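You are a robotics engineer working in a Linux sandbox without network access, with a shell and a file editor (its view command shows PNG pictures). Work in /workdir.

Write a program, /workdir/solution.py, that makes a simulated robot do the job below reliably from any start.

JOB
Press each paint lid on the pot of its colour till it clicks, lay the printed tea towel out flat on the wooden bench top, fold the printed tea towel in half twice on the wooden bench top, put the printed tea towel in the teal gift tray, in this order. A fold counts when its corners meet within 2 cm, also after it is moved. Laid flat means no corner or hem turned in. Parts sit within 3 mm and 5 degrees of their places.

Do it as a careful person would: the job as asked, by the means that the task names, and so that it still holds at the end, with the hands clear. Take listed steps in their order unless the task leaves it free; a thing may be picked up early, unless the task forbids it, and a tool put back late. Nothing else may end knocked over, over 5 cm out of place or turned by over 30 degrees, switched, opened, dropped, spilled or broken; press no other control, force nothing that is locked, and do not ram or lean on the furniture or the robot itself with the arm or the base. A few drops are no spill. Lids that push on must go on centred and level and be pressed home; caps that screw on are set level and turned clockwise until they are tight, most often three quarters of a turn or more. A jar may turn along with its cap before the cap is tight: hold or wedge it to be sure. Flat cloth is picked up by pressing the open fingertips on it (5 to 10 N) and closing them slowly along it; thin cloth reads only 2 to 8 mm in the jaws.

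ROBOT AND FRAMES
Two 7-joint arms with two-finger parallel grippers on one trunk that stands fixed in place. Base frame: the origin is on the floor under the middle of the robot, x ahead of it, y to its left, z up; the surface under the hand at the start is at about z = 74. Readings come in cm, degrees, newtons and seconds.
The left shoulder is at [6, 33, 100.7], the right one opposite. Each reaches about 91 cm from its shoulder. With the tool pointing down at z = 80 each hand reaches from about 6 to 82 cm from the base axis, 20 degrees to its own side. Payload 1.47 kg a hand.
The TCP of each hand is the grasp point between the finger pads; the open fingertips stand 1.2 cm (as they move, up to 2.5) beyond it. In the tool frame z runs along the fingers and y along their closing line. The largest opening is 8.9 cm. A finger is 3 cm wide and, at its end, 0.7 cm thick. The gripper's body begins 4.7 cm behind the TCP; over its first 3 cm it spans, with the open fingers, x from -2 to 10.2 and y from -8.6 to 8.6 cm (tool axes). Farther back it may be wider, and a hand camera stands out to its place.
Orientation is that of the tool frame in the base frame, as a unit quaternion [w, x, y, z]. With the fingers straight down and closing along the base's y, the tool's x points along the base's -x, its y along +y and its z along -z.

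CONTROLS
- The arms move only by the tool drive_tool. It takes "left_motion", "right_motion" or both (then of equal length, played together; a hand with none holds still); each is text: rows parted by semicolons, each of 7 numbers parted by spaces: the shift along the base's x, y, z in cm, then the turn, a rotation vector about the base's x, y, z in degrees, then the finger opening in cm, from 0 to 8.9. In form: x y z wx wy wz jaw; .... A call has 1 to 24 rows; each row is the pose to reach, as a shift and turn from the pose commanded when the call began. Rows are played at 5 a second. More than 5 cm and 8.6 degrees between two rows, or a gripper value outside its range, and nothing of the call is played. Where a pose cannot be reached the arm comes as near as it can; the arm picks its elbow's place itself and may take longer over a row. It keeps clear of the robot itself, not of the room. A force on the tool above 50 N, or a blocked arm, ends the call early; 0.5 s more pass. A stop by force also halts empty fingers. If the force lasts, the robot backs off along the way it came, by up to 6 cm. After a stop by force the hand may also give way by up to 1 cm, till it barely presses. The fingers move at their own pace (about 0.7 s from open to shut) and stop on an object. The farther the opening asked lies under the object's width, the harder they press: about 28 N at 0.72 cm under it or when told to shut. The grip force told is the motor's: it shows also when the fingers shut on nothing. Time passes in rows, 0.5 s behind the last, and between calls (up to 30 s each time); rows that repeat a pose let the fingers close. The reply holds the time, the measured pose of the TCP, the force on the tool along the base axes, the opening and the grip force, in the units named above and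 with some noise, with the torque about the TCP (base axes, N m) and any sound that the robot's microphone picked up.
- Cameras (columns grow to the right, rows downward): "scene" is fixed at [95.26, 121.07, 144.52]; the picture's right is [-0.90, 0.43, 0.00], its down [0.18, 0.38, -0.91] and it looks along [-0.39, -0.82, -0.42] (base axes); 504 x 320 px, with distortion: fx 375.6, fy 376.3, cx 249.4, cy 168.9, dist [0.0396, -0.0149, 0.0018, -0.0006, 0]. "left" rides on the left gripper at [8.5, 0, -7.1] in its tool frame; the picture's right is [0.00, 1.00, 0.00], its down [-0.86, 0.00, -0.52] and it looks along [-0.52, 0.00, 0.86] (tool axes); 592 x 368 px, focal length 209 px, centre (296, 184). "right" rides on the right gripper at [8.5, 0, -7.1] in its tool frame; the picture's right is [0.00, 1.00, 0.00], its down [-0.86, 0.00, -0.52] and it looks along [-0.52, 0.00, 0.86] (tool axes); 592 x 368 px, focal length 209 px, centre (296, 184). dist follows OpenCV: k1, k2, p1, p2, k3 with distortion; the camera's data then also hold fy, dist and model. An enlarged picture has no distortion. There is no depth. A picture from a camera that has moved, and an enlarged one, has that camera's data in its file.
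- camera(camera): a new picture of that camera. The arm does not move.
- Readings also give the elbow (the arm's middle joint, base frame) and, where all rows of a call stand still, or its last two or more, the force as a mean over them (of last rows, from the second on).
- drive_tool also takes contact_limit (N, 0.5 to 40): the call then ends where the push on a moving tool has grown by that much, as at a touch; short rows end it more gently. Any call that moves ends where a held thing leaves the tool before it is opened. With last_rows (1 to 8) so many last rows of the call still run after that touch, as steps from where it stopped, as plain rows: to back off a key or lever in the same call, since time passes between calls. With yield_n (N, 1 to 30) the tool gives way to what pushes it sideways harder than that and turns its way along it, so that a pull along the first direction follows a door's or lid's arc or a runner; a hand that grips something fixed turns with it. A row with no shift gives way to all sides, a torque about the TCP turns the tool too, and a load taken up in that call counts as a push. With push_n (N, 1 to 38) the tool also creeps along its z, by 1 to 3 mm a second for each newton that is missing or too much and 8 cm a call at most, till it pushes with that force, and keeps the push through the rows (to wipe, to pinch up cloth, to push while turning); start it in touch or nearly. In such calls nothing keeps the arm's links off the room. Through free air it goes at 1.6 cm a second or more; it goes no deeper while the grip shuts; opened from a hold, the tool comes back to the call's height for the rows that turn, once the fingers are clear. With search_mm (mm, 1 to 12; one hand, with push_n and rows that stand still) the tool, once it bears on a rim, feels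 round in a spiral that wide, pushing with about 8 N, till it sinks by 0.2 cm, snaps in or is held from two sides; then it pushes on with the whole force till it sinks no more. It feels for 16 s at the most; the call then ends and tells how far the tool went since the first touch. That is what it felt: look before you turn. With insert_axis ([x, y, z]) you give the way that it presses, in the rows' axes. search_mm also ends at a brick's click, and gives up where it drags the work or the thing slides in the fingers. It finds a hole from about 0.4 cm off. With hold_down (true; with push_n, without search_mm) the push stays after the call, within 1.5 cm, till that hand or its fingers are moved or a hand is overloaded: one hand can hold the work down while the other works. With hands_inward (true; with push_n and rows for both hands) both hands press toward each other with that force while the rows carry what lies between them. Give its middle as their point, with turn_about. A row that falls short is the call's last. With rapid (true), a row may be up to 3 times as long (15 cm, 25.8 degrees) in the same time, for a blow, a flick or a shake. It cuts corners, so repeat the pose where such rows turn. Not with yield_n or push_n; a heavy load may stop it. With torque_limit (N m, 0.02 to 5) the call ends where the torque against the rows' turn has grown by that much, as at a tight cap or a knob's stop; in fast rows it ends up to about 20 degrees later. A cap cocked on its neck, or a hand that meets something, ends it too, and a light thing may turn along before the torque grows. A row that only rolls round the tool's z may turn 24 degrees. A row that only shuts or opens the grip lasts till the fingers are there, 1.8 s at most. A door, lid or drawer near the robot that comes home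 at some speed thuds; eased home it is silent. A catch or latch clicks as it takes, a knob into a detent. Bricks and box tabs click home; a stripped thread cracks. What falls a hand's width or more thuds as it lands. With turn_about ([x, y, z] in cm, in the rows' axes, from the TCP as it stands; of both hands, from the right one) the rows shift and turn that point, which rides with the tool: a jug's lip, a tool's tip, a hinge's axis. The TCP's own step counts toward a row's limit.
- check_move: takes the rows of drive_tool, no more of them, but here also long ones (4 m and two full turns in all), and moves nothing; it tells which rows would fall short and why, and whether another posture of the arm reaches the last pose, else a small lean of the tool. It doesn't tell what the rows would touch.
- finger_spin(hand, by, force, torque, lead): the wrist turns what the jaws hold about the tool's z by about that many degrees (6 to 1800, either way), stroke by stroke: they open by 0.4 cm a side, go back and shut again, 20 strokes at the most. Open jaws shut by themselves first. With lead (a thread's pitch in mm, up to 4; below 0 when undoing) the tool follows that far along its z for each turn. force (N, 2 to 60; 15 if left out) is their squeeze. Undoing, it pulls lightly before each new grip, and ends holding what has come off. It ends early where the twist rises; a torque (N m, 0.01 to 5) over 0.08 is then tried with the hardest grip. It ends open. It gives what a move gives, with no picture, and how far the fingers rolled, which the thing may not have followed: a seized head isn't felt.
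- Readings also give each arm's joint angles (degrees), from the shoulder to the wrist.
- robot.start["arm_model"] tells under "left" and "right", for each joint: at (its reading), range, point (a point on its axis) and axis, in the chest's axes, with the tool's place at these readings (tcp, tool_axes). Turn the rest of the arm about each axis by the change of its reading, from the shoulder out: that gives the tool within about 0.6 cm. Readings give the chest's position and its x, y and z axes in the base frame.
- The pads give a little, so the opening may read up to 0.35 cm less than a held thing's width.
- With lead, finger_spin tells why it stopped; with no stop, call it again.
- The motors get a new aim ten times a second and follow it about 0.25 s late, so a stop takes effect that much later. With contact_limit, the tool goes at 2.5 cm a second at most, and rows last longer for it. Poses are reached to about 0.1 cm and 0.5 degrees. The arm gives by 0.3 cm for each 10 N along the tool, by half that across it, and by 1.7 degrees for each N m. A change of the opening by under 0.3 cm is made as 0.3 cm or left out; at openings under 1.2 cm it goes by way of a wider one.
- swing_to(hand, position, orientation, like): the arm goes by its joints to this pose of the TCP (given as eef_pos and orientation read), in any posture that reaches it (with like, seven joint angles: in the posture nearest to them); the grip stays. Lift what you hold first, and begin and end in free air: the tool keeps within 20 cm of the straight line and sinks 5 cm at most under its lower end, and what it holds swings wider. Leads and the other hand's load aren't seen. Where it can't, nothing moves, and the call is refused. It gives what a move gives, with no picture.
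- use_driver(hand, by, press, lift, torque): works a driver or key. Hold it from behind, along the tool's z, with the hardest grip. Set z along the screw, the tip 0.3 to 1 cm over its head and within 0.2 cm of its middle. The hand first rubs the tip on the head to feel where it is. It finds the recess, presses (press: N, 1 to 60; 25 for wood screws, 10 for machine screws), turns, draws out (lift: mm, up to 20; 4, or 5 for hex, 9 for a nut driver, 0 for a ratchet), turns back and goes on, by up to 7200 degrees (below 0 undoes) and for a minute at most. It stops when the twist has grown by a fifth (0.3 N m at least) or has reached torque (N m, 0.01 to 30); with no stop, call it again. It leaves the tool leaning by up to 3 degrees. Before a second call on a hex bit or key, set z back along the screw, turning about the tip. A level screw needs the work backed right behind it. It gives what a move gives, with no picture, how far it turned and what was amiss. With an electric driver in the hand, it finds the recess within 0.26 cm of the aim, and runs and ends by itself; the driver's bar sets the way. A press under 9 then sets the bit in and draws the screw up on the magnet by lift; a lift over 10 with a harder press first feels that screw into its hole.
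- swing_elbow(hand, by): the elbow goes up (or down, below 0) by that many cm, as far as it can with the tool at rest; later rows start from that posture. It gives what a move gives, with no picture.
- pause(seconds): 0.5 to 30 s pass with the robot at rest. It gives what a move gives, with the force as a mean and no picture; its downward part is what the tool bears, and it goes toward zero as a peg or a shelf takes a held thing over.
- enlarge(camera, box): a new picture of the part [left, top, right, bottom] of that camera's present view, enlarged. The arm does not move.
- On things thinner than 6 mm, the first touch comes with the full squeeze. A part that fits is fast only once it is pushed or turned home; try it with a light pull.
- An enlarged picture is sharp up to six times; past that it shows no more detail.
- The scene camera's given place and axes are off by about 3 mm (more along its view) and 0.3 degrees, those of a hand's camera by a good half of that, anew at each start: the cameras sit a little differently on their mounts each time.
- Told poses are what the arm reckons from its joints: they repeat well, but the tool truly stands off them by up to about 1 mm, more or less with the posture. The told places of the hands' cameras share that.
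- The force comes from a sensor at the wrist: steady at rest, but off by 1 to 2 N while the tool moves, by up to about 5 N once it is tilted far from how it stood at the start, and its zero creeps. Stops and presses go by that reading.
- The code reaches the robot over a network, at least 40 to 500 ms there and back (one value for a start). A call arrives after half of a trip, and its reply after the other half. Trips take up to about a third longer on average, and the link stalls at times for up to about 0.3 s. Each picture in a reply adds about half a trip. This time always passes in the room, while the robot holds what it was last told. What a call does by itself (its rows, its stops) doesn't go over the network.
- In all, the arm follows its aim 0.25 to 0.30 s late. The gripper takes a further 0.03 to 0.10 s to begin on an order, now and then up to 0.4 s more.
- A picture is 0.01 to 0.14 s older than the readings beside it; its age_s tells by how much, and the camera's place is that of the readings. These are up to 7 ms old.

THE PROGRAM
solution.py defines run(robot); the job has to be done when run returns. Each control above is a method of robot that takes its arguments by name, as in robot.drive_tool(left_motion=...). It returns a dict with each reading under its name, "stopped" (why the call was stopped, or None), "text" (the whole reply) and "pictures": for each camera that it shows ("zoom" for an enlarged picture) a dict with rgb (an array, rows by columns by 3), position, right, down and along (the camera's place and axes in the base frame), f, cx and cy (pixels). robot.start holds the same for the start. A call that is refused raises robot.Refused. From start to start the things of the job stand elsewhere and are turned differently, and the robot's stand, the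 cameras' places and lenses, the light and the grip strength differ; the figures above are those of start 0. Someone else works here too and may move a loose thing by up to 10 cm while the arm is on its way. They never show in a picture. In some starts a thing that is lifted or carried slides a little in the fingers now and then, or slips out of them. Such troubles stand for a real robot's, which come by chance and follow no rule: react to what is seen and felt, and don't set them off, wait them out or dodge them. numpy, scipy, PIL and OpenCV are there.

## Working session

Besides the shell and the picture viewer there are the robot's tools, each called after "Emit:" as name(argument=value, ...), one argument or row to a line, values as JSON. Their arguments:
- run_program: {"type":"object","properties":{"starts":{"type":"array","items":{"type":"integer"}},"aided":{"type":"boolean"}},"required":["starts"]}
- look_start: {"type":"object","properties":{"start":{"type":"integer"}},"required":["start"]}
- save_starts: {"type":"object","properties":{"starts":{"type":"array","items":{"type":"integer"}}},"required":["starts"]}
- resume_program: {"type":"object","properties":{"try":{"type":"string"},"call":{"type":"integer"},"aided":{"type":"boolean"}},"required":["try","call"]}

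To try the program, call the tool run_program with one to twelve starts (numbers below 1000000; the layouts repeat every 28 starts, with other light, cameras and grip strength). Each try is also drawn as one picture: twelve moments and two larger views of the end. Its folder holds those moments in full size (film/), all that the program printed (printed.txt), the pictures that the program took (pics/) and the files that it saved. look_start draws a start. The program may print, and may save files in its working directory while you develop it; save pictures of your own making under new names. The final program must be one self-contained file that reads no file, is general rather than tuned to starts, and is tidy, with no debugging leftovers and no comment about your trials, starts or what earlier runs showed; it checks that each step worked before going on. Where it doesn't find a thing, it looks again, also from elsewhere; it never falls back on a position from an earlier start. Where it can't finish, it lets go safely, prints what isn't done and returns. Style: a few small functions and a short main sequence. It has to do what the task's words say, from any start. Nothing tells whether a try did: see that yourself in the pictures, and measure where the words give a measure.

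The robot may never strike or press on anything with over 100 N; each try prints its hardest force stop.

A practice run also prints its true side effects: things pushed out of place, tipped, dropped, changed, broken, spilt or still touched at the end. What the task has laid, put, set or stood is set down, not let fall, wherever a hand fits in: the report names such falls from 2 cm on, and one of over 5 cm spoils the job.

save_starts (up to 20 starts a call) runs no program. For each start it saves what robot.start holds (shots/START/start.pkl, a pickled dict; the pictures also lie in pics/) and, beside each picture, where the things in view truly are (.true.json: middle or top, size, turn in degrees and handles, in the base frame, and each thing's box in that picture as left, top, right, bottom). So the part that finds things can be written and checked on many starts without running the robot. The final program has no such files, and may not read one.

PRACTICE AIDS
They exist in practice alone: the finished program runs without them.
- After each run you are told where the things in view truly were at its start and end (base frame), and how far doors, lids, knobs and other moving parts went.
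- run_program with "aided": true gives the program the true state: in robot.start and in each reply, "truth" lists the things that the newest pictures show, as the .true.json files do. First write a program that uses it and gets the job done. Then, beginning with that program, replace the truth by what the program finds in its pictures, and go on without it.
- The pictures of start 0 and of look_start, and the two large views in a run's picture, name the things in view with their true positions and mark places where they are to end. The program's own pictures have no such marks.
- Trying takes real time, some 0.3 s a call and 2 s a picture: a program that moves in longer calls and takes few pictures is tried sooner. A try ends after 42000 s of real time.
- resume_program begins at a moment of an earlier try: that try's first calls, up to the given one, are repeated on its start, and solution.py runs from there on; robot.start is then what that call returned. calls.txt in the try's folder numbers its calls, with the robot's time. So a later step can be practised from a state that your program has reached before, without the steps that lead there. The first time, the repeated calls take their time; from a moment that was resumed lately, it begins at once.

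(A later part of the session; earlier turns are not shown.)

Emit:
run_program(
  starts=[496,500,501,503,505,508,511,517,524,528,529,531],
  aided=true,
)

```text
start 496: the program ran to its end; ended at 697 s after 427 calls; force stops 0; side effects: none; picture: runs/041_start496/film.png
truly, at the start (base frame, cm): red paint lid middle [38.6, -46.7, 75.5], turned 157.0 degrees; yellow paint lid middle [27.2, -64.2, 74.6], turned 158.0 degrees; green paint lid middle [45.4, -44.8, 75.3], turned 11.0 degrees; blue paint lid middle [43.3, -54.0, 75.5], turned 9.0 degrees; orange paint lid middle [26.3, -47.2, 75.3], turned -168.0 degrees; black paint lid middle [23.5, -57.1, 74.6], turned -3.0 degrees; printed tea towel middle [62.5, 30.0, 76.0], its own corners [[67.8, 36.0, 74.1], [60.4, 36.1, 74.1], [64.1, 31.7, 74.8], [66.2, 35.6, 75.3]], 21% lying open; wooden bench top top [62.3, -12.8, 74.0], turned 90.0 degrees; towel tray top [34.6, 30.4, 74.4], turned -91.0 degrees; teal gift tray middle [34.6, 30.4, 75.7], turned -91.0 degrees; lid board middle [36.3, -49.8, 74.4], turned -90.0 degrees; paint set middle [55.3, -48.8, 76.1], turned -90.0 degrees
truly, at the end (base frame, cm): red paint lid middle [38.6, -46.7, 75.5], turned 157.0 degrees; yellow paint lid middle [27.2, -64.2, 74.6], turned 158.0 degrees; green paint lid middle [45.4, -44.8, 75.3], turned 11.0 degrees; blue paint lid middle [43.3, -54.0, 75.5], turned 9.0 degrees; orange paint lid middle [26.3, -47.2, 75.3], turned -168.0 degrees; black paint lid middle [23.5, -57.1, 74.6], turned -3.0 degrees; printed tea towel middle [52.2, -6.5, 74.8], its own corners [[62.1, -5.3, 77.6], [61.4, -9.8, 74.2], [60.9, -9.3, 74.1], [65.3, -7.2, 75.8]], 28% lying open; wooden bench top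 top [62.3, -12.8, 74.0], turned 90.0 degrees; towel tray top [34.6, 30.4, 74.4], turned -91.0 degrees

start 500: the program ran to its end; ended at 825 s after 504 calls; force stops 1, the hardest at 52 N; side effects: none; picture: runs/041_start500/film.png
truly, at the start (base frame, cm): red paint lid middle [43.4, -45.1, 75.5], turned -151.0 degrees; yellow paint lid middle [27.1, -66.1, 74.6], turned 152.0 degrees; green paint lid middle [30.4, -48.8, 75.5], turned 130.0 degrees; blue paint lid middle [49.6, -63.5, 74.6], turned -60.0 degrees; orange paint lid middle [27.2, -42.2, 75.1], turned -1.0 degrees; black paint lid middle [36.3, -62.8, 74.6], turned -109.0 degrees; printed tea towel middle [63.2, 34.3, 76.0], its own corners [[67.9, 40.7, 74.1], [60.5, 40.2, 74.1], [64.6, 36.1, 74.8], [66.4, 40.2, 75.3]], 21% lying open; wooden bench top top [62.3, -12.8, 74.0], turned 90.0 degrees; towel tray top [35.1, 28.4, 74.4], turned -92.0 degrees; teal gift tray middle [35.1, 28.4, 75.7], turned -92.0 degrees; lid board middle [37.6, -48.7, 74.4], turned -86.0 degrees; paint set middle [55.3, -48.8, 76.1], turned -90.0 degrees
truly, at the end (base frame, cm): red paint lid middle [43.4, -45.1, 75.5], turned -151.0 degrees; yellow paint lid middle [27.1, -66.1, 74.6], turned 152.0 degrees; green paint lid middle [30.4, -48.8, 75.5], turned 130.0 degrees; blue paint lid middle [49.6, -63.5, 74.6], turned -60.0 degrees; orange paint lid middle [27.2, -42.2, 75.1], turned -1.0 degrees; black paint lid middle [36.3, -62.8, 74.6], turned -109.0 degrees; printed tea towel middle [53.1, -11.9, 74.2], its own corners [[26.3, -27.3, 74.1], [31.3, 6.6, 74.1], [75.5, 5.1, 74.6], [73.3, -27.9, 75.7]], 93% lying open; wooden bench top top [62.3, -12.8, 74.0], turned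 90.0 degrees; towel tray top [35.1, 28.4, 74.4], turned -92.0 degrees

start 501: the program ran to its end; ended at 677 s after 352 calls; force stops 1, the hardest at 52 N; side effects: none; picture: runs/041_start501/film.png
truly, at the start (base frame, cm): red paint lid middle [54.8, -43.3, 75.5], turned -3.0 degrees; yellow paint lid middle [40.5, -25.8, 74.6], turned -162.0 degrees; green paint lid middle [47.1, -43.0, 75.5], turned 147.0 degrees; blue paint lid middle [49.2, -54.5, 74.6], turned -170.0 degrees; orange paint lid middle [41.4, -56.8, 74.6], turned 84.0 degrees; black paint lid middle [40.8, -46.7, 75.3], turned 82.0 degrees; printed tea towel middle [76.2, 46.7, 76.0], its own corners [[81.1, 53.1, 74.1], [73.6, 52.7, 74.1], [77.7, 48.5, 74.8], [79.5, 52.5, 75.3]], 21% lying open; wooden bench top top [72.3, -2.8, 74.0], turned 90.0 degrees; towel tray top [44.9, 37.5, 74.4], turned -88.0 degrees; lid board middle [46.3, -39.8, 74.4], turned -90.0 degrees; teal gift tray middle [44.9, 37.5, 75.7], turned -88.0 degrees; paint set middle [65.3, -38.8, 76.1], turned -90.0 degrees
truly, at the end (base frame, cm): red paint lid middle [54.8, -43.3, 75.5], turned -3.0 degrees; yellow paint lid middle [40.8, -25.4, 74.6], turned -166.0 degrees; green paint lid middle [47.1, -43.0, 75.5], turned 147.0 degrees; blue paint lid middle [49.2, -54.5, 74.6], turned -170.0 degrees; orange paint lid middle [41.4, -56.8, 74.6], turned 84.0 degrees; printed tea towel middle [63.8, 2.9, 74.4], its own corners [[83.5, -18.6, 74.3], [82.2, 14.9, 74.1], [44.9, 16.3, 74.1], [36.4, -7.0, 74.1]], 80% lying open; wooden bench top top [72.3, -2.8, 74.0], turned 90.0 degrees; towel tray top [44.9, 37.5, 74.4], turned -88.0 degrees; teal gift tray middle [44.9, 37.5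, 75.7], turned -88.0 degrees

start 503: the program ran to its end; ended at 652 s after 325 calls; force stops 0; side effects: none; picture: runs/041_start503/film.png
truly, at the start (base frame, cm): red paint lid middle [34.8, -36.2, 74.6], turned -83.0 degrees; yellow paint lid middle [43.3, -57.4, 75.2], turned -153.0 degrees; green paint lid middle [36.7, -56.8, 75.1], turned 102.0 degrees; blue paint lid middle [52.8, -54.6, 75.5], turned 87.0 degrees; orange paint lid middle [52.1, -45.6, 75.5], turned 80.0 degrees; black paint lid middle [66.6, -63.4, 74.6], turned 56.0 degrees; printed tea towel middle [75.0, 35.4, 76.0], its own corners [[80.6, 41.1, 74.1], [73.2, 41.6, 74.1], [76.7, 36.9, 74.8], [79.0, 40.8, 75.2]], 21% lying open; wooden bench top top [72.3, -12.8, 74.0], turned 90.0 degrees; towel tray top [45.1, 26.6, 74.4], turned -93.0 degrees; teal gift tray middle [45.1, 26.6, 75.7], turned -93.0 degrees; lid board middle [46.3, -49.8, 74.4], turned -90.0 degrees
truly, at the end (base frame, cm): red paint lid middle [34.8, -36.2, 74.6], turned -83.0 degrees; yellow paint lid middle [43.3, -57.4, 75.2], turned -153.0 degrees; green paint lid middle [36.7, -56.8, 75.1], turned 102.0 degrees; blue paint lid middle [52.8, -54.6, 75.5], turned 87.0 degrees; orange paint lid middle [52.1, -45.6, 75.5], turned 80.0 degrees; black paint lid middle [66.6, -63.4, 74.6], turned 56.0 degrees; printed tea towel middle [70.8, -26.3, 75.2], its own corners [[66.7, -16.6, 76.5], [79.4, -25.1, 74.7], [80.3, -27.8, 74.1], [63.5, -14.5, 75.8]], 25% lying open; wooden bench top top [72.3, -12.8, 74.0], turned 90.0 degrees; towel tray top [45.1, 26.6, 74.4], turned -93.0 degrees; teal gift tray middle [45.1, 26.6, 75.7], turned -93.0 degrees

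start 505: the program ran to its end; ended at 696 s after 344 calls; force stops 0; side effects: none; picture: runs/041_start505/film.png
truly, at the start (base frame, cm): red paint lid middle [42.4, -52.3, 75.5], turned -168.0 degrees; yellow paint lid middle [56.9, -65.4, 74.6], turned -110.0 degrees; green paint lid middle [33.5, -46.1, 74.6], turned -35.0 degrees; blue paint lid middle [44.1, -61.1, 74.6], turned 162.0 degrees; orange paint lid middle [50.0, -47.0, 75.5], turned 10.0 degrees; black paint lid middle [43.1, -36.4, 74.6], turned -105.0 degrees; printed tea towel middle [77.2, 37.0, 76.0], its own corners [[81.7, 43.6, 74.1], [74.3, 42.7, 74.1], [78.6, 38.8, 74.8], [80.2, 42.9, 75.3]], 21% lying open; wooden bench top top [72.3, -12.8, 74.0], turned 90.0 degrees; towel tray top [44.8, 27.6, 74.4], turned -88.0 degrees; lid board middle [46.3, -49.8, 74.4], turned -90.0 degrees; teal gift tray middle [44.8, 27.6, 75.7], turned -88.0 degrees; paint set middle [65.3, -48.8, 76.1], turned -90.0 degrees
truly, at the end (base frame, cm): red paint lid middle [42.4, -52.3, 75.5], turned -168.0 degrees; yellow paint lid middle [56.9, -65.4, 74.6], turned -110.0 degrees; green paint lid middle [33.5, -46.1, 74.6], turned -35.0 degrees; blue paint lid middle [44.1, -61.1, 74.6], turned 162.0 degrees; orange paint lid middle [50.0, -47.0, 75.5], turned 10.0 degrees; black paint lid middle [43.7, -36.1, 74.6], turned -95.0 degrees; printed tea towel middle [64.1, -3.8, 74.6], its own corners [[86.4, -22.4, 75.0], [83.7, 10.8, 74.1], [45.8, 11.7, 78.2], [37.3, -16.5, 74.1]], 83% lying open; wooden bench top top [72.3, -12.8, 74.0], turned 90.0 degrees; towel tray top [44.8, 27.6, 74.4], turned -88.0 degrees; teal gift tray middle [44.8, 27.6, 75.7], turned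 -88.0 degrees

start 508: the program ran to its end; ended at 632 s after 391 calls; force stops 0; side effects: none; picture: runs/041_start508/film.png
truly, at the start (base frame, cm): red paint lid middle [57.3, -68.1, 74.6], turned 81.0 degrees; yellow paint lid middle [45.7, -68.9, 74.6], turned -160.0 degrees; green paint lid middle [34.9, -58.0, 75.5], turned 90.0 degrees; blue paint lid middle [51.5, -39.7, 74.6], turned -115.0 degrees; orange paint lid middle [50.6, -51.9, 75.5], turned 167.0 degrees; black paint lid middle [41.9, -59.1, 75.5], turned -93.0 degrees; printed tea towel middle [67.7, 31.5, 76.0], its own corners [[72.5, 37.9, 74.1], [65.1, 37.4, 74.1], [69.1, 33.1, 74.7], [71.0, 37.3, 75.3]], 21% lying open; wooden bench top top [67.3, -17.8, 74.0], turned 90.0 degrees; towel tray top [40.8, 24.3, 74.4], turned -94.0 degrees; lid board middle [41.3, -54.8, 74.4], turned -90.0 degrees; teal gift tray middle [40.8, 24.3, 75.7], turned -94.0 degrees; paint set middle [60.3, -53.8, 76.1], turned -90.0 degrees
truly, at the end (base frame, cm): red paint lid middle [57.3, -68.1, 74.6], turned 81.0 degrees; yellow paint lid middle [45.7, -68.9, 74.6], turned -160.0 degrees; green paint lid middle [34.9, -58.0, 75.5], turned 90.0 degrees; blue paint lid middle [51.5, -39.7, 74.6], turned -115.0 degrees; orange paint lid middle [50.6, -51.9, 75.5], turned 167.0 degrees; black paint lid middle [41.9, -59.1, 75.5], turned -93.0 degrees; printed tea towel middle [40.8, 23.8, 74.9], its own corners [[49.4, 34.1, 74.7], [50.3, 33.1, 74.5], [49.8, 36.3, 74.5], [49.4, 34.2, 74.5]], 27% lying open; wooden bench top top [67.3, -17.8, 74.0], turned 90.0 degrees; towel tray top [40.8, 24.3, 74.4], turned -94.0 degrees; teal gift tray middle [40.8, 24.3, 75.7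], turned -94.0 degrees

start 511: the program ran to its end; ended at 670 s after 366 calls; force stops 0; side effects: none; picture: runs/041_start511/film.png
truly, at the start (base frame, cm): red paint lid middle [56.6, -78.6, 74.6], turned 113.0 degrees; yellow paint lid middle [36.3, -53.1, 74.6], turned 44.0 degrees; green paint lid middle [43.4, -80.9, 74.6], turned 101.0 degrees; blue paint lid middle [45.4, -61.9, 75.5], turned 69.0 degrees; orange paint lid middle [35.4, -60.8, 75.5], turned 28.0 degrees; black paint lid middle [30.8, -71.1, 75.1], turned 17.0 degrees; printed tea towel middle [69.6, 17.8, 76.0], its own corners [[73.3, 24.8, 74.1], [66.1, 23.2, 74.1], [70.7, 19.8, 74.8], [71.8, 24.1, 75.3]], 21% lying open; wooden bench top top [67.3, -27.8, 74.0], turned 90.0 degrees; towel tray top [42.1, 11.2, 74.4], turned -91.0 degrees; teal gift tray middle [42.1, 11.2, 75.7], turned -91.0 degrees; lid board middle [41.3, -64.8, 74.4], turned -90.0 degrees
truly, at the end (base frame, cm): red paint lid middle [56.6, -78.6, 74.6], turned 113.0 degrees; yellow paint lid middle [35.5, -49.2, 74.6], turned 20.0 degrees; green paint lid middle [43.4, -80.9, 74.6], turned 101.0 degrees; blue paint lid middle [45.4, -61.9, 75.5], turned 69.0 degrees; orange paint lid middle [35.4, -60.8, 75.5], turned 28.0 degrees; black paint lid middle [30.8, -71.1, 75.1], turned 17.0 degrees; printed tea towel middle [34.0, -24.9, 75.3], its own corners [[40.8, -36.3, 74.9], [45.7, -31.8, 75.3], [29.8, -1.9, 77.2], [37.8, -13.0, 77.6]], 32% lying open; wooden bench top top [67.3, -27.8, 74.0], turned 90.0 degrees; towel tray top [42.2, 11.2, 74.4], turned -91.0 degrees

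start 517: the program ran to its end; ended at 632 s after 368 calls; force stops 0; side effects: none; picture: runs/041_start517/film.png
truly, at the start (base frame, cm): red paint lid middle [44.7, -54.8, 74.6], turned -45.0 degrees; yellow paint lid middle [22.2, -28.8, 74.6], turned -169.0 degrees; green paint lid middle [29.9, -46.0, 75.5], turned -41.0 degrees; blue paint lid middle [31.4, -27.4, 74.6], turned 94.0 degrees; orange paint lid middle [29.6, -53.0, 74.6], turned 85.0 degrees; black paint lid middle [32.6, -37.2, 75.5], turned -173.0 degrees; printed tea towel middle [63.6, 40.9, 76.0], its own corners [[66.8, 48.2, 74.1], [59.8, 46.1, 74.1], [64.6, 43.0, 74.8], [65.5, 47.3, 75.3]], 21% lying open; wooden bench top top [62.3, -2.8, 74.0], turned 90.0 degrees; towel tray top [36.1, 39.4, 74.4], turned -94.0 degrees; lid board middle [36.3, -39.8, 74.4], turned -90.0 degrees; paint set middle [55.3, -38.8, 76.1], turned -90.0 degrees; teal gift tray middle [36.1, 39.4, 75.7], turned -94.0 degrees
truly, at the end (base frame, cm): red paint lid middle [44.7, -54.8, 74.6], turned -45.0 degrees; yellow paint lid middle [22.2, -28.8, 74.6], turned -169.0 degrees; green paint lid middle [29.9, -46.0, 75.5], turned -41.0 degrees; blue paint lid middle [31.4, -27.4, 74.6], turned 94.0 degrees; orange paint lid middle [29.6, -53.0, 74.6], turned 85.0 degrees; black paint lid middle [32.6, -37.2, 75.5], turned -173.0 degrees; printed tea towel middle [56.8, 0.0, 74.5], its own corners [[42.2, 15.5, 74.4], [73.2, 19.7, 75.0], [75.5, -19.7, 74.7], [41.2, -23.2, 74.3]], 76% lying open; wooden bench top top [62.3, -2.8, 74.0], turned 90.0 degrees; towel tray top [36.1, 39.4, 74.4], turned -94.0 degrees

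start 524: the program ran to its end; ended at 795 s after 510 calls; force stops 0; side effects: none; picture: runs/041_start524/film.png
truly, at the start (base frame, cm): red paint lid middle [38.6, -46.7, 75.5], turned 157.0 degrees; yellow paint lid middle [27.2, -64.2, 74.6], turned 158.0 degrees; green paint lid middle [45.4, -44.8, 75.3], turned 11.0 degrees; blue paint lid middle [43.3, -54.0, 75.5], turned 9.0 degrees; orange paint lid middle [26.3, -47.2, 75.3], turned -168.0 degrees; black paint lid middle [23.5, -57.1, 74.6], turned -3.0 degrees; printed tea towel middle [62.5, 30.0, 76.0], its own corners [[67.8, 36.0, 74.1], [60.4, 36.1, 74.1], [64.1, 31.7, 74.8], [66.2, 35.6, 75.3]], 21% lying open; wooden bench top top [62.3, -12.8, 74.0], turned 90.0 degrees; towel tray top [34.6, 30.4, 74.4], turned -91.0 degrees; teal gift tray middle [34.6, 30.4, 75.7], turned -91.0 degrees; lid board middle [36.3, -49.8, 74.4], turned -90.0 degrees; paint set middle [55.3, -48.8, 76.1], turned -90.0 degrees
truly, at the end (base frame, cm): red paint lid middle [38.6, -46.7, 75.5], turned 157.0 degrees; yellow paint lid middle [27.2, -64.2, 74.6], turned 158.0 degrees; green paint lid middle [45.4, -44.8, 75.3], turned 11.0 degrees; blue paint lid middle [43.3, -54.0, 75.5], turned 9.0 degrees; orange paint lid middle [26.3, -47.2, 75.3], turned -168.0 degrees; black paint lid middle [23.5, -57.1, 74.6], turned -3.0 degrees; printed tea towel middle [49.4, -25.8, 75.8], its own corners [[36.7, -34.0, 75.3], [35.9, -24.6, 74.9], [59.1, -19.4, 74.1], [58.0, -27.4, 77.3]], 23% lying open; wooden bench top top [62.3, -12.8, 74.0], turned 90.0 degrees; towel tray top [34.6, 30.4, 74.4], turned -91.0 degrees

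start 528: the program ran to its end; ended at 620 s after 365 calls; force stops 1, the hardest at 51 N; side effects: none; picture: runs/041_start528/film.png
truly, at the start (base frame, cm): red paint lid middle [43.4, -45.1, 75.5], turned -151.0 degrees; yellow paint lid middle [27.1, -66.1, 74.6], turned 152.0 degrees; green paint lid middle [30.4, -48.8, 75.5], turned 130.0 degrees; blue paint lid middle [49.6, -63.5, 74.6], turned -60.0 degrees; orange paint lid middle [27.2, -42.2, 75.1], turned -1.0 degrees; black paint lid middle [36.3, -62.8, 74.6], turned -109.0 degrees; printed tea towel middle [63.2, 34.3, 76.0], its own corners [[67.9, 40.7, 74.1], [60.5, 40.2, 74.1], [64.6, 36.1, 74.8], [66.4, 40.2, 75.3]], 21% lying open; wooden bench top top [62.3, -12.8, 74.0], turned 90.0 degrees; towel tray top [35.1, 28.4, 74.4], turned -92.0 degrees; teal gift tray middle [35.1, 28.4, 75.7], turned -92.0 degrees; lid board middle [37.6, -48.7, 74.4], turned -86.0 degrees; paint set middle [55.3, -48.8, 76.1], turned -90.0 degrees
truly, at the end (base frame, cm): red paint lid middle [43.4, -45.1, 75.5], turned -151.0 degrees; yellow paint lid middle [27.1, -66.1, 74.6], turned 152.0 degrees; green paint lid middle [30.4, -48.8, 75.5], turned 130.0 degrees; blue paint lid middle [49.6, -63.5, 74.6], turned -60.0 degrees; orange paint lid middle [27.2, -42.2, 75.1], turned -1.0 degrees; black paint lid middle [36.3, -62.8, 74.6], turned -109.0 degrees; printed tea towel middle [46.4, -2.3, 75.1], its own corners [[57.8, -9.2, 74.1], [50.5, 3.2, 75.7], [57.3, 1.3, 77.2], [56.3, -8.3, 75.4]], 21% lying open; wooden bench top top [62.3, -12.8, 74.0], turned 90.0 degrees; towel tray top [35.1, 28.4, 74.4], turned -92.0 degrees

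start 529: the program ran to its end; ended at 679 s after 426 calls; force stops 1, the hardest at 52 N; side effects: none; picture: runs/041_start529/film.png
truly, at the start (base frame, cm): red paint lid middle [54.8, -43.3, 75.5], turned -3.0 degrees; yellow paint lid middle [40.5, -25.8, 74.6], turned -162.0 degrees; green paint lid middle [47.1, -43.0, 75.5], turned 147.0 degrees; blue paint lid middle [49.2, -54.5, 74.6], turned -170.0 degrees; orange paint lid middle [41.4, -56.8, 74.6], turned 84.0 degrees; black paint lid middle [40.8, -46.7, 75.3], turned 82.0 degrees; printed tea towel middle [76.2, 46.7, 76.0], its own corners [[81.1, 53.1, 74.1], [73.6, 52.7, 74.1], [77.7, 48.5, 74.8], [79.5, 52.5, 75.3]], 21% lying open; wooden bench top top [72.3, -2.8, 74.0], turned 90.0 degrees; towel tray top [44.9, 37.5, 74.4], turned -88.0 degrees; lid board middle [46.3, -39.8, 74.4], turned -90.0 degrees; teal gift tray middle [44.9, 37.5, 75.7], turned -88.0 degrees; paint set middle [65.3, -38.8, 76.1], turned -90.0 degrees
truly, at the end (base frame, cm): red paint lid middle [54.8, -43.3, 75.5], turned -3.0 degrees; yellow paint lid middle [40.2, -25.9, 74.6], turned -158.0 degrees; green paint lid middle [47.1, -43.0, 75.5], turned 147.0 degrees; blue paint lid middle [49.2, -54.5, 74.6], turned -170.0 degrees; orange paint lid middle [41.4, -56.8, 74.6], turned 84.0 degrees; black paint lid middle [40.8, -46.7, 75.3], turned 82.0 degrees; printed tea towel middle [45.8, 36.7, 74.9], its own corners [[53.8, 50.5, 74.5], [51.9, 49.6, 74.5], [51.6, 49.0, 74.7], [55.4, 45.7, 76.2]], 28% lying open; wooden bench top top [72.3, -2.8, 74.0], turned 90.0 degrees; towel tray top [44.9, 37.5, 74.4], turned -88.0 degrees; teal gift tray middle [44.9, 37.5, 75.7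], turned -88.0 degrees

start 531: the program ran to its end; ended at 738 s after 433 calls; force stops 1, the hardest at 52 N; side effects: none; picture: runs/041_start531/film.png
truly, at the start (base frame, cm): red paint lid middle [34.8, -36.2, 74.6], turned -83.0 degrees; yellow paint lid middle [43.3, -57.4, 75.2], turned -153.0 degrees; green paint lid middle [36.7, -56.8, 75.1], turned 102.0 degrees; blue paint lid middle [52.8, -54.6, 75.5], turned 87.0 degrees; orange paint lid middle [52.1, -45.6, 75.5], turned 80.0 degrees; black paint lid middle [66.6, -63.4, 74.6], turned 56.0 degrees; printed tea towel middle [75.0, 35.4, 76.0], its own corners [[80.6, 41.1, 74.1], [73.2, 41.6, 74.1], [76.7, 36.9, 74.8], [79.0, 40.8, 75.2]], 21% lying open; wooden bench top top [72.3, -12.8, 74.0], turned 90.0 degrees; towel tray top [45.1, 26.6, 74.4], turned -93.0 degrees; teal gift tray middle [45.1, 26.6, 75.7], turned -93.0 degrees; lid board middle [46.3, -49.8, 74.4], turned -90.0 degrees
truly, at the end (base frame, cm): red paint lid middle [34.8, -36.2, 74.6], turned -83.0 degrees; yellow paint lid middle [43.3, -57.4, 75.2], turned -153.0 degrees; green paint lid middle [36.7, -56.8, 75.1], turned 102.0 degrees; blue paint lid middle [52.8, -54.6, 75.5], turned 87.0 degrees; orange paint lid middle [52.1, -45.6, 75.5], turned 80.0 degrees; black paint lid middle [66.6, -63.4, 74.6], turned 56.0 degrees; printed tea towel middle [62.0, -9.0, 74.4], its own corners [[34.3, -22.5, 74.2], [42.9, 10.5, 74.3], [83.3, 6.5, 74.4], [83.1, -26.3, 75.1]], 83% lying open; wooden bench top top [72.3, -12.8, 74.0], turned 90.0 degrees; towel tray top [45.1, 26.6, 74.4], turned -93.0 degrees; teal gift tray middle [45.1, 26.6, 75.7], turned -93.0 degrees
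```

```bash
cd /workdir; python tools/f3.py 041 - LOOSE,SWEPT,END,INCHED | grep -v "^    ENDS\|^    flat.*F1 R(4" | sed 's/flat[0-9]* z([^)]*) F1 R(4[^z]*z([^)]*)//' | cut -c1-170
```

```text
== 496 [] 2722 s
    T0.24/0.33 F1 R( 2.0 -0.0) L( 4.0  1.4) z( 1.1  1.8  0.5  1.6)
    SETBACK gross fold 1 ['fold_along', 'GROSS']
    CHECK attempt 1 U U
    T0.24/0.24 F1 R( 0.5 -0.3) L( 0.2  0.5) z( 0.1  0.3  1.8  0.1)
    F1 R( 0.5 -0.3) L( 0.2  0.5) z( 0.1  0.3  1.8  0.1)
    LOOSE  ( 0.5  0.9  0.1) ( 0.8  1.3  0.3) (-0.4 -1.9  7.6) (-0.8 -0.5  6.7) xy 3.4 3d 8.1 T0.21/0.24
    SWEPT  (-1.5  1.4  0.1) (-1.0  1.9  0.2) (-0.3 -2.6  3.6) ( 2.9 -0.7  1.8) xy 4.9 3d 5.7
    SETBACK the edge is out of shape ['finish', 'put_in_tray', 'take_edge']
    CHECK attempt 2 U L
== 500 [] 3060 s
    T0.29/0.29 F1 R( 0.8 -0.5) L( 0.5  0.9) z( 1.2  1.4  1.4  1.2)
    F1 R( 0.8 -0.5) L( 0.5  0.9) z( 1.2  1.4  1.4  1.2)
    LOOSE  (-0.2 -0.0  0.2) (-1.0  0.6  0.3) ( 0.6 -1.0  0.5) ( 0.7  0.6  0.1) xy 2.3 3d 2.3 T0.26/0.26
    SWEPT  (-0.5  0.2  0.2) (-1.4  0.8  0.5) ( 0.8 -1.0  0.5) ( 1.0  0.1  0.1) xy 2.8 3d 2.8
    LOOSE  (12.0 -3.9  0.1) (-16.0  1.5 -0.1) (-13.0  4.9  0.7) (17.0 -2.5  0.1) xy 33.2 3d 33.2 T0.99/0.96
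    END    (12.0 -3.9  0.1) (-16.0  1.5 -0.1) (-13.0  4.9  0.7) (17.0 -2.5  0.1) xy 33.2 3d 33.2
    INCHED (12.0 -3.9  0.1) (-16.0  1.5 -0.1) (-13.0  4.9  0.7) (16.9 -2.3  0.1) xy 33.1 3d 33.1
    INCHED (11.9 -3.4  0.1) (-15.8  0.6 -0.1) (-12.8  4.0  0.7) (16.6 -1.4  0.1) xy 32.5 3d 32.5
    END    (11.9 -3.4  0.1) (-15.8  0.6 -0.1) (-12.8  4.0  0.7) (16.6 -1.4  0.1) xy 32.5 3d 32.5
    CHECK attempt 1 U L
    T0.26/0.26 F1 R( 0.6 -0.6) L( 0.4  0.9) z( 0.8  1.4  1.7  0.8)
    F1 R( 0.6 -0.6) L( 0.4  0.9) z( 0.8  1.4  1.7  0.8)
    LOOSE  ( 0.6  0.3  0.2) (-0.1  1.0  0.8) ( 0.1 -1.2  1.0) (-0.6 -0.2  1.3) xy 2.3 3d 2.3 T0.26/0.26
    SWEPT  ( 0.7 -0.0  0.1) ( 0.2  0.6  0.6) (-0.2 -0.5  1.0) (-0.5 -0.0  1.0) xy 1.2 3d 1.5
    LOOSE  (-0.5 -2.3  0.1) (-0.9 -1.9  0.2) ( 0.3  3.5  0.9) ( 1.0  0.8  0.3) xy 5.9 3d 5.9 T0.35/0.38
    END    (-0.5 -2.3  0.1) (-0.9 -1.9  0.2) ( 0.3  3.5  0.9) ( 1.0  0.8  0.3) xy 5.9 3d 5.9
    INCHED (-0.5 -2.2  0.1) (-1.0 -1.6  0.3) ( 0.4  3.1  1.0) ( 1.1  0.8  0.3) xy 5.5 3d 5.5
    INCHED (-0.2 -2.7  0.1) (-0.8 -2.2  0.3) ( 0.6  2.9  0.8) ( 0.5  2.0  0.5) xy 5.7 3d 5.7
    END    (-0.2 -2.7  0.1) (-0.8 -2.2  0.3) ( 0.6  2.9  0.8) ( 0.5  2.0  0.5) xy 5.7 3d 5.7
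    CHECK attempt 2 P U
== 501 [] 2862 s
    T0.24/0.28 F1 R( 0.8 -0.8) L( 0.2  0.2) z( 0.9  1.5  1.2  1.2)
    F1 R( 0.8 -0.8) L( 0.2  0.2) z( 0.9  1.5  1.2  1.2)
    LOOSE  ( 1.4 -0.3  0.7) ( 0.8  0.3  0.9) ( 0.6 -0.1  3.3) (-2.9  0.1  3.2) xy 4.3 3d 5.0 T0.24/0.24
    SWEPT  (-0.0  3.7  0.7) (-0.8  4.3  0.9) ( 0.8 -3.1  1.4) ( 0.0 -5.0  0.8) xy 9.3 3d 9.3
    LOOSE  (-1.5 -1.9  0.2) (-1.9 -1.4  0.2) ( 1.9  2.0  0.1) ( 1.5  1.1  0.3) xy 5.2 3d 5.2 T0.4/1.0
    END    (-1.5 -1.9  0.2) (-1.9 -1.4  0.2) ( 1.9  2.0  0.1) ( 1.5  1.1  0.3) xy 5.2 3d 5.2
    INCHED (-1.5 -0.9  0.1) (-2.1 -0.4  0.4) ( 2.1  0.8  0.1) ( 1.4  0.7  1.4) xy 4.4 3d 4.4
    INCHED (-1.5 -1.1  0.1) (-2.0 -0.5  0.4) ( 2.2  0.6  0.8) ( 1.2  0.8  1.0) xy 4.4 3d 4.5
    END    (-1.5 -1.1  0.1) (-2.0 -0.5  0.4) ( 2.2  0.6  0.8) ( 1.2  0.8  1.0) xy 4.4 3d 4.5
    CHECK attempt 1 P U
== 503 [] 2578 s
    T0.24/0.2 F1 R( 0.6 -0.8) L(-0.1  1.0) z( 0.1  0.4  1.6  1.4)
    F1 R( 0.6 -0.8) L(-0.1  1.0) z( 0.1  0.4  1.6  1.4)
    LOOSE  ( 0.8 -0.4  0.1) (-0.2  0.7  0.2) ( 0.0 -0.6  0.4) (-0.7  0.3  0.5) xy 1.7 3d 1.7 T0.29/0.29
    SWEPT  ( 0.5 -0.2  0.1) (-0.7  0.8  0.3) (-0.2 -0.3  0.3) ( 0.2 -0.2  0.4) xy 1.6 3d 1.6
    LOOSE  ( 0.3  0.7  0.1) (-0.8  1.1  0.4) (-0.3 -0.4  0.4) ( 0.9 -1.4  0.2) xy 3.0 3d 3.0 T0.4/0.43
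    END    ( 0.2  0.7  0.1) (-0.8  1.1  0.4) (-0.4 -0.4  0.4) ( 0.9 -1.4  0.2) xy 3.0 3d 3.0
    INCHED ( 0.3  0.6  0.1) (-0.8  1.0  0.4) (-0.3 -0.4  0.4) ( 0.8 -1.3  0.3) xy 2.8 3d 2.8
    INCHED ( 0.3  0.6  0.1) (-0.8  0.8  0.4) (-0.3 -0.4  0.4) ( 0.7 -1.0  0.3) xy 2.3 3d 2.3
    END    ( 0.3  0.6  0.1) (-0.8  0.8  0.4) (-0.3 -0.4  0.4) ( 0.7 -1.0  0.3) xy 2.3 3d 2.3
    CHECK attempt 1 U L
== 505 [] 2723 s
    T0.24/0.2 F1 R( 1.6 -0.6) L( 0.2  0.8) z( 1.0  0.3  0.5  0.4)
    F1 R( 1.6 -0.6) L( 0.2  0.8) z( 1.0  0.3  0.5  0.4)
    LOOSE  ( 1.0  0.2  0.7) (-0.9  1.0  0.3) ( 0.2 -1.7  2.1) (-0.5  0.6  0.7) xy 2.9 3d 3.4 T0.28/0.28
    SWEPT  ( 0.1  0.6  0.1) (-1.9  1.5  0.3) ( 0.5 -2.1  0.4) ( 1.3 -0.1  0.1) xy 4.3 3d 4.3
    LOOSE  (-0.5  0.5  0.2) (-1.6  0.6  0.3) ( 0.5 -0.1  0.6) ( 1.7 -1.1  0.1) xy 3.7 3d 3.7 T0.64/1.08
    END    (-0.5  0.5  0.2) (-1.6  0.6  0.3) ( 0.5 -0.1  0.6) ( 1.7 -1.1  0.1) xy 3.7 3d 3.7
    INCHED (-0.4  0.1  0.1) (-1.6  0.7  0.2) ( 0.5  0.0  0.6) ( 1.6 -0.9  0.1) xy 3.6 3d 3.6
    INCHED (-0.4 -0.0  0.2) (-1.6  0.1  0.2) ( 0.4 -0.0  0.4) ( 1.6 -0.0  0.3) xy 3.2 3d 3.2
    END    (-0.4 -0.0  0.2) (-1.6  0.1  0.2) ( 0.4 -0.0  0.4) ( 1.6 -0.0  0.3) xy 3.2 3d 3.2
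    CHECK attempt 1 U U
== 508 [] 2572 s
    T0.24/0.27 F1 R( 1.5 -0.4) L( 0.5  0.3) z( 1.0  1.6  1.1  1.4)
    F1 R( 1.5 -0.4) L( 0.5  0.3) z( 1.0  1.6  1.1  1.4)
    T0.27/0.27 SETBACK a hand fell short ['finish', 'fold_across', 'turn_over', 'carry']
    CHECK attempt 1 P L
    T0.27/0.27 F1 R( 0.9 -0.8) L( 0.9  0.1) z( 0.1  2.5  1.9  0.8)
    F1 R( 0.9 -0.8) L( 0.9  0.1) z( 0.1  2.5  1.9  0.8)
    LOOSE  ( 1.3 -0.3  0.1) ( 1.0 -0.1  1.2) (-0.7 -0.1  0.7) (-1.6  0.6  1.3) xy 3.0 3d 3.3 T0.24/0.24
    SWEPT  ( 0.3 -0.4  0.2) ( 0.2 -0.3  0.4) (-1.5  0.4  0.4) ( 1.0  0.4  0.1) xy 2.5 3d 2.5
    LOOSE  (-0.1 -0.4  0.1) (-0.3 -0.4  0.3) (-1.0  0.4  0.2) ( 1.5  0.2  0.1) xy 2.5 3d 2.5 T0.41/0.75
    END    (-0.1 -0.4  0.1) (-0.3 -0.4  0.3) (-1.0  0.4  0.2) ( 1.5  0.2  0.1) xy 2.5 3d 2.5
    INCHED (-0.2 -0.3  0.1) (-0.3 -0.3  0.3) (-1.1  0.5  0.2) ( 1.6  0.2  0.1) xy 2.7 3d 2.7
    INCHED (-0.2 -0.3  0.1) (-0.3 -0.3  0.3) (-1.3  0.6  0.1) ( 1.9  0.1  0.1) xy 3.2 3d 3.2
    END    (-0.2 -0.3  0.1) (-0.3 -0.3  0.3) (-1.3  0.6  0.1) ( 1.9  0.1  0.1) xy 3.2 3d 3.2
    CHECK attempt 2 U U
== 511 [] 2797 s
    T0.28/0.25 F1 R( 0.2 -0.7) L( 0.0  1.9) z( 0.1  1.4  1.1  0.7)
    F1 R( 0.2 -0.7) L( 0.0  1.9) z( 0.1  1.4  1.1  0.7)
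    LOOSE  ( 1.5 -1.2  0.1) ( 1.9 -0.8  1.1) (-2.5  0.9  2.9) (-0.9  0.9  4.2) xy 4.7 3d 5.3 T0.36/0.25
    SWEPT  ( 0.5 -1.5  0.1) ( 1.1 -1.1  0.2) (-3.1  1.6  2.0) ( 1.4  0.9  2.8) xy 5.0 3d 5.3
    LOOSE  (13.5 -3.6  0.1) (-14.1  3.9 -0.3) (-15.1 -1.5  0.8) (15.7  1.2  0.4) xy 30.9 3d 30.9 T1.09/1.09
    END    (13.5 -3.6  0.1) (-14.1  3.9 -0.3) (-15.1 -1.5  0.8) (15.7  1.2  0.4) xy 30.9 3d 30.9
    INCHED (13.3 -3.1  0.1) (-14.0  3.7 -0.3) (-15.0 -1.7  0.8) (15.7  1.0  0.4) xy 30.8 3d 30.8
    INCHED (13.2 -2.9  0.1) (-14.0  3.6 -0.3) (-15.0 -1.9  0.9) (15.7  1.3  0.5) xy 30.9 3d 30.9
    END    (13.2 -2.9  0.1) (-14.0  3.6 -0.3) (-15.0 -1.9  0.9) (15.7  1.3  0.5) xy 30.9 3d 30.9
    CHECK attempt 1 U U
== 517 [] 2627 s
    T0.27/0.19 F1 R( 0.8 -1.2) L( 1.3  0.2) z( 0.6  0.3  1.7  0.7)
    F1 R( 0.8 -1.2) L( 1.3  0.2) z( 0.6  0.3  1.7  0.7)
    LOOSE  ( 3.3  3.4  0.6) ( 2.4  4.4  0.4) ( 1.8  6.5  0.1) (-7.5 -14.4  0.5) xy 23.0 3d 23.0 T0.27/0.23
    SWEPT  ( 3.3  3.2  0.5) ( 2.4  4.1  0.3) ( 1.9  7.2  0.1) (-7.8 -14.7  0.5) xy 24.0 3d 24.0
    LOOSE  (10.8  2.0  0.6) (-9.4  4.8 -0.3) (-11.7  4.5 -0.3) (10.3 -11.3  1.0) xy 27.1 3d 27.1 T0.3/1.22
    END    (10.8  2.0  0.6) (-9.4  4.8 -0.3) (-11.7  4.5 -0.3) (10.3 -11.3  1.0) xy 27.1 3d 27.1
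    INCHED (10.7  2.5  0.6) (-9.2  4.8 -0.3) (-11.5  4.5 -0.3) (10.2 -11.6  0.8) xy 27.0 3d 27.0
    INCHED (10.5  2.7  0.6) (-9.3  4.6 -0.3) (-11.6  4.3 -0.3) (10.2 -11.7  1.0) xy 27.0 3d 27.1
    END    (10.5  2.7  0.6) (-9.3  4.6 -0.3) (-11.6  4.3 -0.3) (10.2 -11.7  1.0) xy 27.0 3d 27.1
    CHECK attempt 1 U L
== 524 [] 3085 s
    T0.21/0.23 F1 R( 0.9 -0.4) L( 1.0  0.8) z( 0.4  0.3  0.4  1.1)
    F1 R( 0.9 -0.4) L( 1.0  0.8) z( 0.4  0.3  0.4  1.1)
    LOOSE  ( 1.1  0.1  0.3) ( 0.1  0.1  0.3) (-1.0 -0.8  1.7) (-0.4  0.6  2.3) xy 2.3 3d 2.7 T0.32/0.23
    SWEPT  (-0.2  0.5  0.2) (-1.2  0.6  0.3) ( 0.5 -0.9  0.6) ( 0.8 -0.0  0.4) xy 2.2 3d 2.2
    LOOSE  ( 7.0 -1.6  0.7) (-8.3  1.0  6.6) (-5.7  3.1  4.6) ( 7.0 -2.6  0.4) xy 15.7 3d 16.9 T1.08/0.44
    END    ( 7.0 -1.6  0.7) (-8.3  1.0  6.6) (-5.7  3.1  4.6) ( 7.0 -2.6  0.4) xy 15.7 3d 16.9
    INCHED ( 7.2 -2.2  0.5) (-8.3  1.2  6.6) (-5.7  3.3  4.6) ( 6.7 -2.3  0.6) xy 15.9 3d 17.0
    INCHED ( 7.0 -1.8  0.5) (-8.1  0.9  6.6) (-5.6  2.9  4.8) ( 6.6 -1.8  0.6) xy 15.3 3d 16.5
    END    ( 7.0 -1.8  0.5) (-8.1  0.9  6.6) (-5.6  2.9  4.8) ( 6.6 -1.8  0.6) xy 15.3 3d 16.5
    CHECK attempt 1 P U
    T0.23/0.23 F1 R( 1.3 -0.9) L( 1.3  0.7) z( 0.1  2.0  2.1  0.1)
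    F1 R( 1.3 -0.9) L( 1.3  0.7) z( 0.1  2.0  2.1  0.1)
    LOOSE  ( 1.6 -0.7  0.1) ( 1.2 -0.0  2.0) (-0.6  0.1  2.1) (-2.4  0.7  1.7) xy 4.2 3d 4.5 T0.28/0.28
    SWEPT  ( 0.6 -0.9  0.1) ( 0.8 -0.3  1.5) (-1.9  2.3  0.1) ( 0.4 -1.0  1.2) xy 4.1 3d 4.2
    LOOSE  ( 6.6 -3.3  0.1) (-6.7  2.5  2.8) (-6.3  2.7 -0.2) ( 6.3 -1.8  0.3) xy 14.5 3d 14.8 T0.92/0.32
    END    ( 6.6 -3.3  0.1) (-6.7  2.5  2.8) (-6.2  2.7 -0.2) ( 6.3 -1.8  0.3) xy 14.5 3d 14.8
    INCHED ( 6.8 -3.6  0.1) (-6.9  2.6  2.9) (-6.4  2.8 -0.1) ( 6.4 -1.7  0.3) xy 15.0 3d 15.3
    INCHED ( 6.9 -3.3  0.1) (-6.7  2.0  2.8) (-6.3  2.2 -0.2) ( 6.1 -0.8  0.3) xy 14.6 3d 14.8
    END    ( 6.9 -3.4  0.1) (-6.7  1.9  2.9) (-6.3  2.2 -0.2) ( 6.1 -0.8  0.3) xy 14.6 3d 14.9
    CHECK attempt 2 U L
== 528 [] 2582 s
    T0.29/0.26 F1 R( 1.9  0.2) L( 0.4  1.0) z( 0.3  1.2  1.5  1.2)
    F1 R( 1.9  0.2) L( 0.4  1.0) z( 0.3  1.2  1.5  1.2)
    LOOSE  ( 2.7  1.1  0.3) ( 0.6  0.5  1.1) (-3.1 -0.6  1.0) (-0.3 -1.0  0.5) xy 6.0 3d 6.1 T0.29/0.29
    SWEPT  ( 1.8  0.9  0.2) ( 0.2  0.8  1.0) (-3.7 -0.2  1.0) ( 1.7 -1.6  0.6) xy 5.6 3d 5.7
    LOOSE  (10.2 -5.3  0.5) (-4.0  0.4  3.4) (-13.0  3.5  0.1) ( 6.8  1.5  1.9) xy 24.8 3d 24.8 T0.64/0.35
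    END    (10.2 -5.3  0.5) (-4.0  0.4  3.4) (-13.0  3.5  0.1) ( 6.8  1.5  1.9) xy 24.8 3d 24.8
    INCHED ( 9.9 -4.6  0.5) (-3.9  0.1  3.4) (-12.9  3.2  0.1) ( 7.0  1.2  1.5) xy 24.1 3d 24.1
    INCHED (10.2 -4.4  0.4) (-3.7  0.1  3.4) (-12.8  3.1  0.1) ( 6.4  1.1  1.9) xy 24.2 3d 24.2
    END    (10.2 -4.4  0.4) (-3.7  0.1  3.4) (-12.8  3.1  0.1) ( 6.4  1.1  1.9) xy 24.2 3d 24.2
    CHECK attempt 1 U L
    T0.29/0.26 F1 R( 1.4  0.5) L( 0.7  0.0) z( 0.7  1.3  1.0  0.1)
    F1 R( 1.4  0.5) L( 0.7  0.0) z( 0.7  1.3  1.0  0.1)
    T0.29/0.29 SETBACK stopped in row 5 (right hand): the force on the tool passed its limit at 51 N (the readings are from after the stop); the commanded pose is no
    CHECK attempt 2 U U
== 529 [] 2935 s
    T0.28/0.24 F1 R( 0.8  0.5) L( 0.5  1.8) z( 0.7  1.8  8.8  1.3)
    F1 R( 0.4  1.7) L(-0.5 -0.4) z( 0.8  2.0  0.4  0.2)
    T0.28/0.28 SETBACK stopped in row 6 (right hand): the force on the tool passed its limit at 52 N (the readings are from after the stop); the commanded pose is no
    CHECK attempt 1 U U
    T0.24/0.24 F1 R( 0.0  0.7) L( 1.1  0.3) z( 0.1  0.4  1.8  0.1)
    F1 R( 0.0  0.7) L( 1.1  0.3) z( 0.1  0.4  1.8  0.1)
    F0.2/0.28 F1 R( 0.3  0.6) L( 0.7  0.4) z( 0.1  0.3  1.7  0.1)
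    LOOSE  ( 1.0 -1.0  0.1) ( 0.5 -1.5  0.3) (-2.2  1.1  0.1) ( 0.8  1.2  0.1) xy 3.8 3d 3.8 T0.32/0.28
    SWEPT  ( 0.5 -0.6  0.1) ( 0.1 -1.0  0.2) (-2.4  0.6  0.1) ( 1.8  1.0  0.7) xy 4.2 3d 4.3
    LOOSE  ( 0.8 -1.4  0.1) ( 0.3 -1.8  0.3) (-3.0  2.5  2.2) ( 1.8  0.6  0.3) xy 5.4 3d 5.8 T0.4/0.32
    END    ( 0.8 -1.4  0.1) ( 0.3 -1.8  0.3) (-3.0  2.5  2.2) ( 1.8  0.6  0.3) xy 5.4 3d 5.8
    INCHED ( 0.9 -1.3  0.1) ( 0.3 -1.7  0.3) (-3.1  2.5  2.1) ( 1.8  0.6  0.2) xy 5.5 3d 5.9
    INCHED ( 0.9 -1.3  0.1) ( 0.3 -1.6  0.3) (-3.0  2.2  1.8) ( 1.8  0.6  0.1) xy 5.2 3d 5.5
    END    ( 0.9 -1.3  0.1) ( 0.3 -1.6  0.3) (-3.0  2.2  1.8) ( 1.8  0.6  0.1) xy 5.2 3d 5.5
    CHECK attempt 2 P L
== 531 [] 2804 s
    T0.24/0.27 F1 R( 1.2 -0.3) L( 0.7  0.5) z( 0.1  2.1  1.8  1.6)
    F1 R( 1.2 -0.3) L( 0.7  0.5) z( 0.1  2.1  1.8  1.6)
    T0.27/1.11 SETBACK stopped in row 8 (left hand): the force on the tool passed its limit at 52 N (the readings are from after the stop); the commanded pose is now
    CHECK attempt 1 P L
    T1.08/0.24 F1 R( 0.2 -0.2) L( 1.6  0.5) z( 1.4  1.8  1.9  0.9)
    F1 R( 0.2 -0.2) L( 1.6  0.5) z( 1.4  1.8  1.9  0.9)
    LOOSE  ( 0.9  0.6  1.0) ( 0.9  0.8  1.2) (-1.2 -0.9  1.5) (-0.6 -0.4  2.2) xy 2.8 3d 2.8 T0.27/0.35
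    SWEPT  ( 0.1  1.0  0.8) ( 0.0  1.3  1.0) (-1.0 -1.6  0.9) ( 0.9 -0.7  1.3) xy 3.1 3d 3.1
    LOOSE  ( 5.9 -4.2  0.1) (-5.9  3.4  1.7) (-7.1  2.4  0.0) ( 7.2 -1.6  0.1) xy 14.9 3d 14.9 T0.32/0.73
    END    ( 5.9 -4.2  0.1) (-5.9  3.4  1.7) (-7.1  2.4  0.0) ( 7.2 -1.6  0.1) xy 14.9 3d 14.9
    INCHED ( 5.8 -4.1  0.1) (-5.9  3.2  1.7) (-7.1  2.3  0.0) ( 7.2 -1.4  0.1) xy 14.8 3d 14.8
    INCHED ( 5.7 -3.9  0.1) (-5.9  3.0  1.8) (-7.1  2.0  0.0) ( 7.2 -1.2  0.1) xy 14.7 3d 14.7
    END    ( 5.7 -3.9  0.1) (-5.9  3.0  1.8) (-7.1  2.0  0.0) ( 7.2 -1.2  0.1) xy 14.7 3d 14.7
    CHECK attempt 2 U U
```

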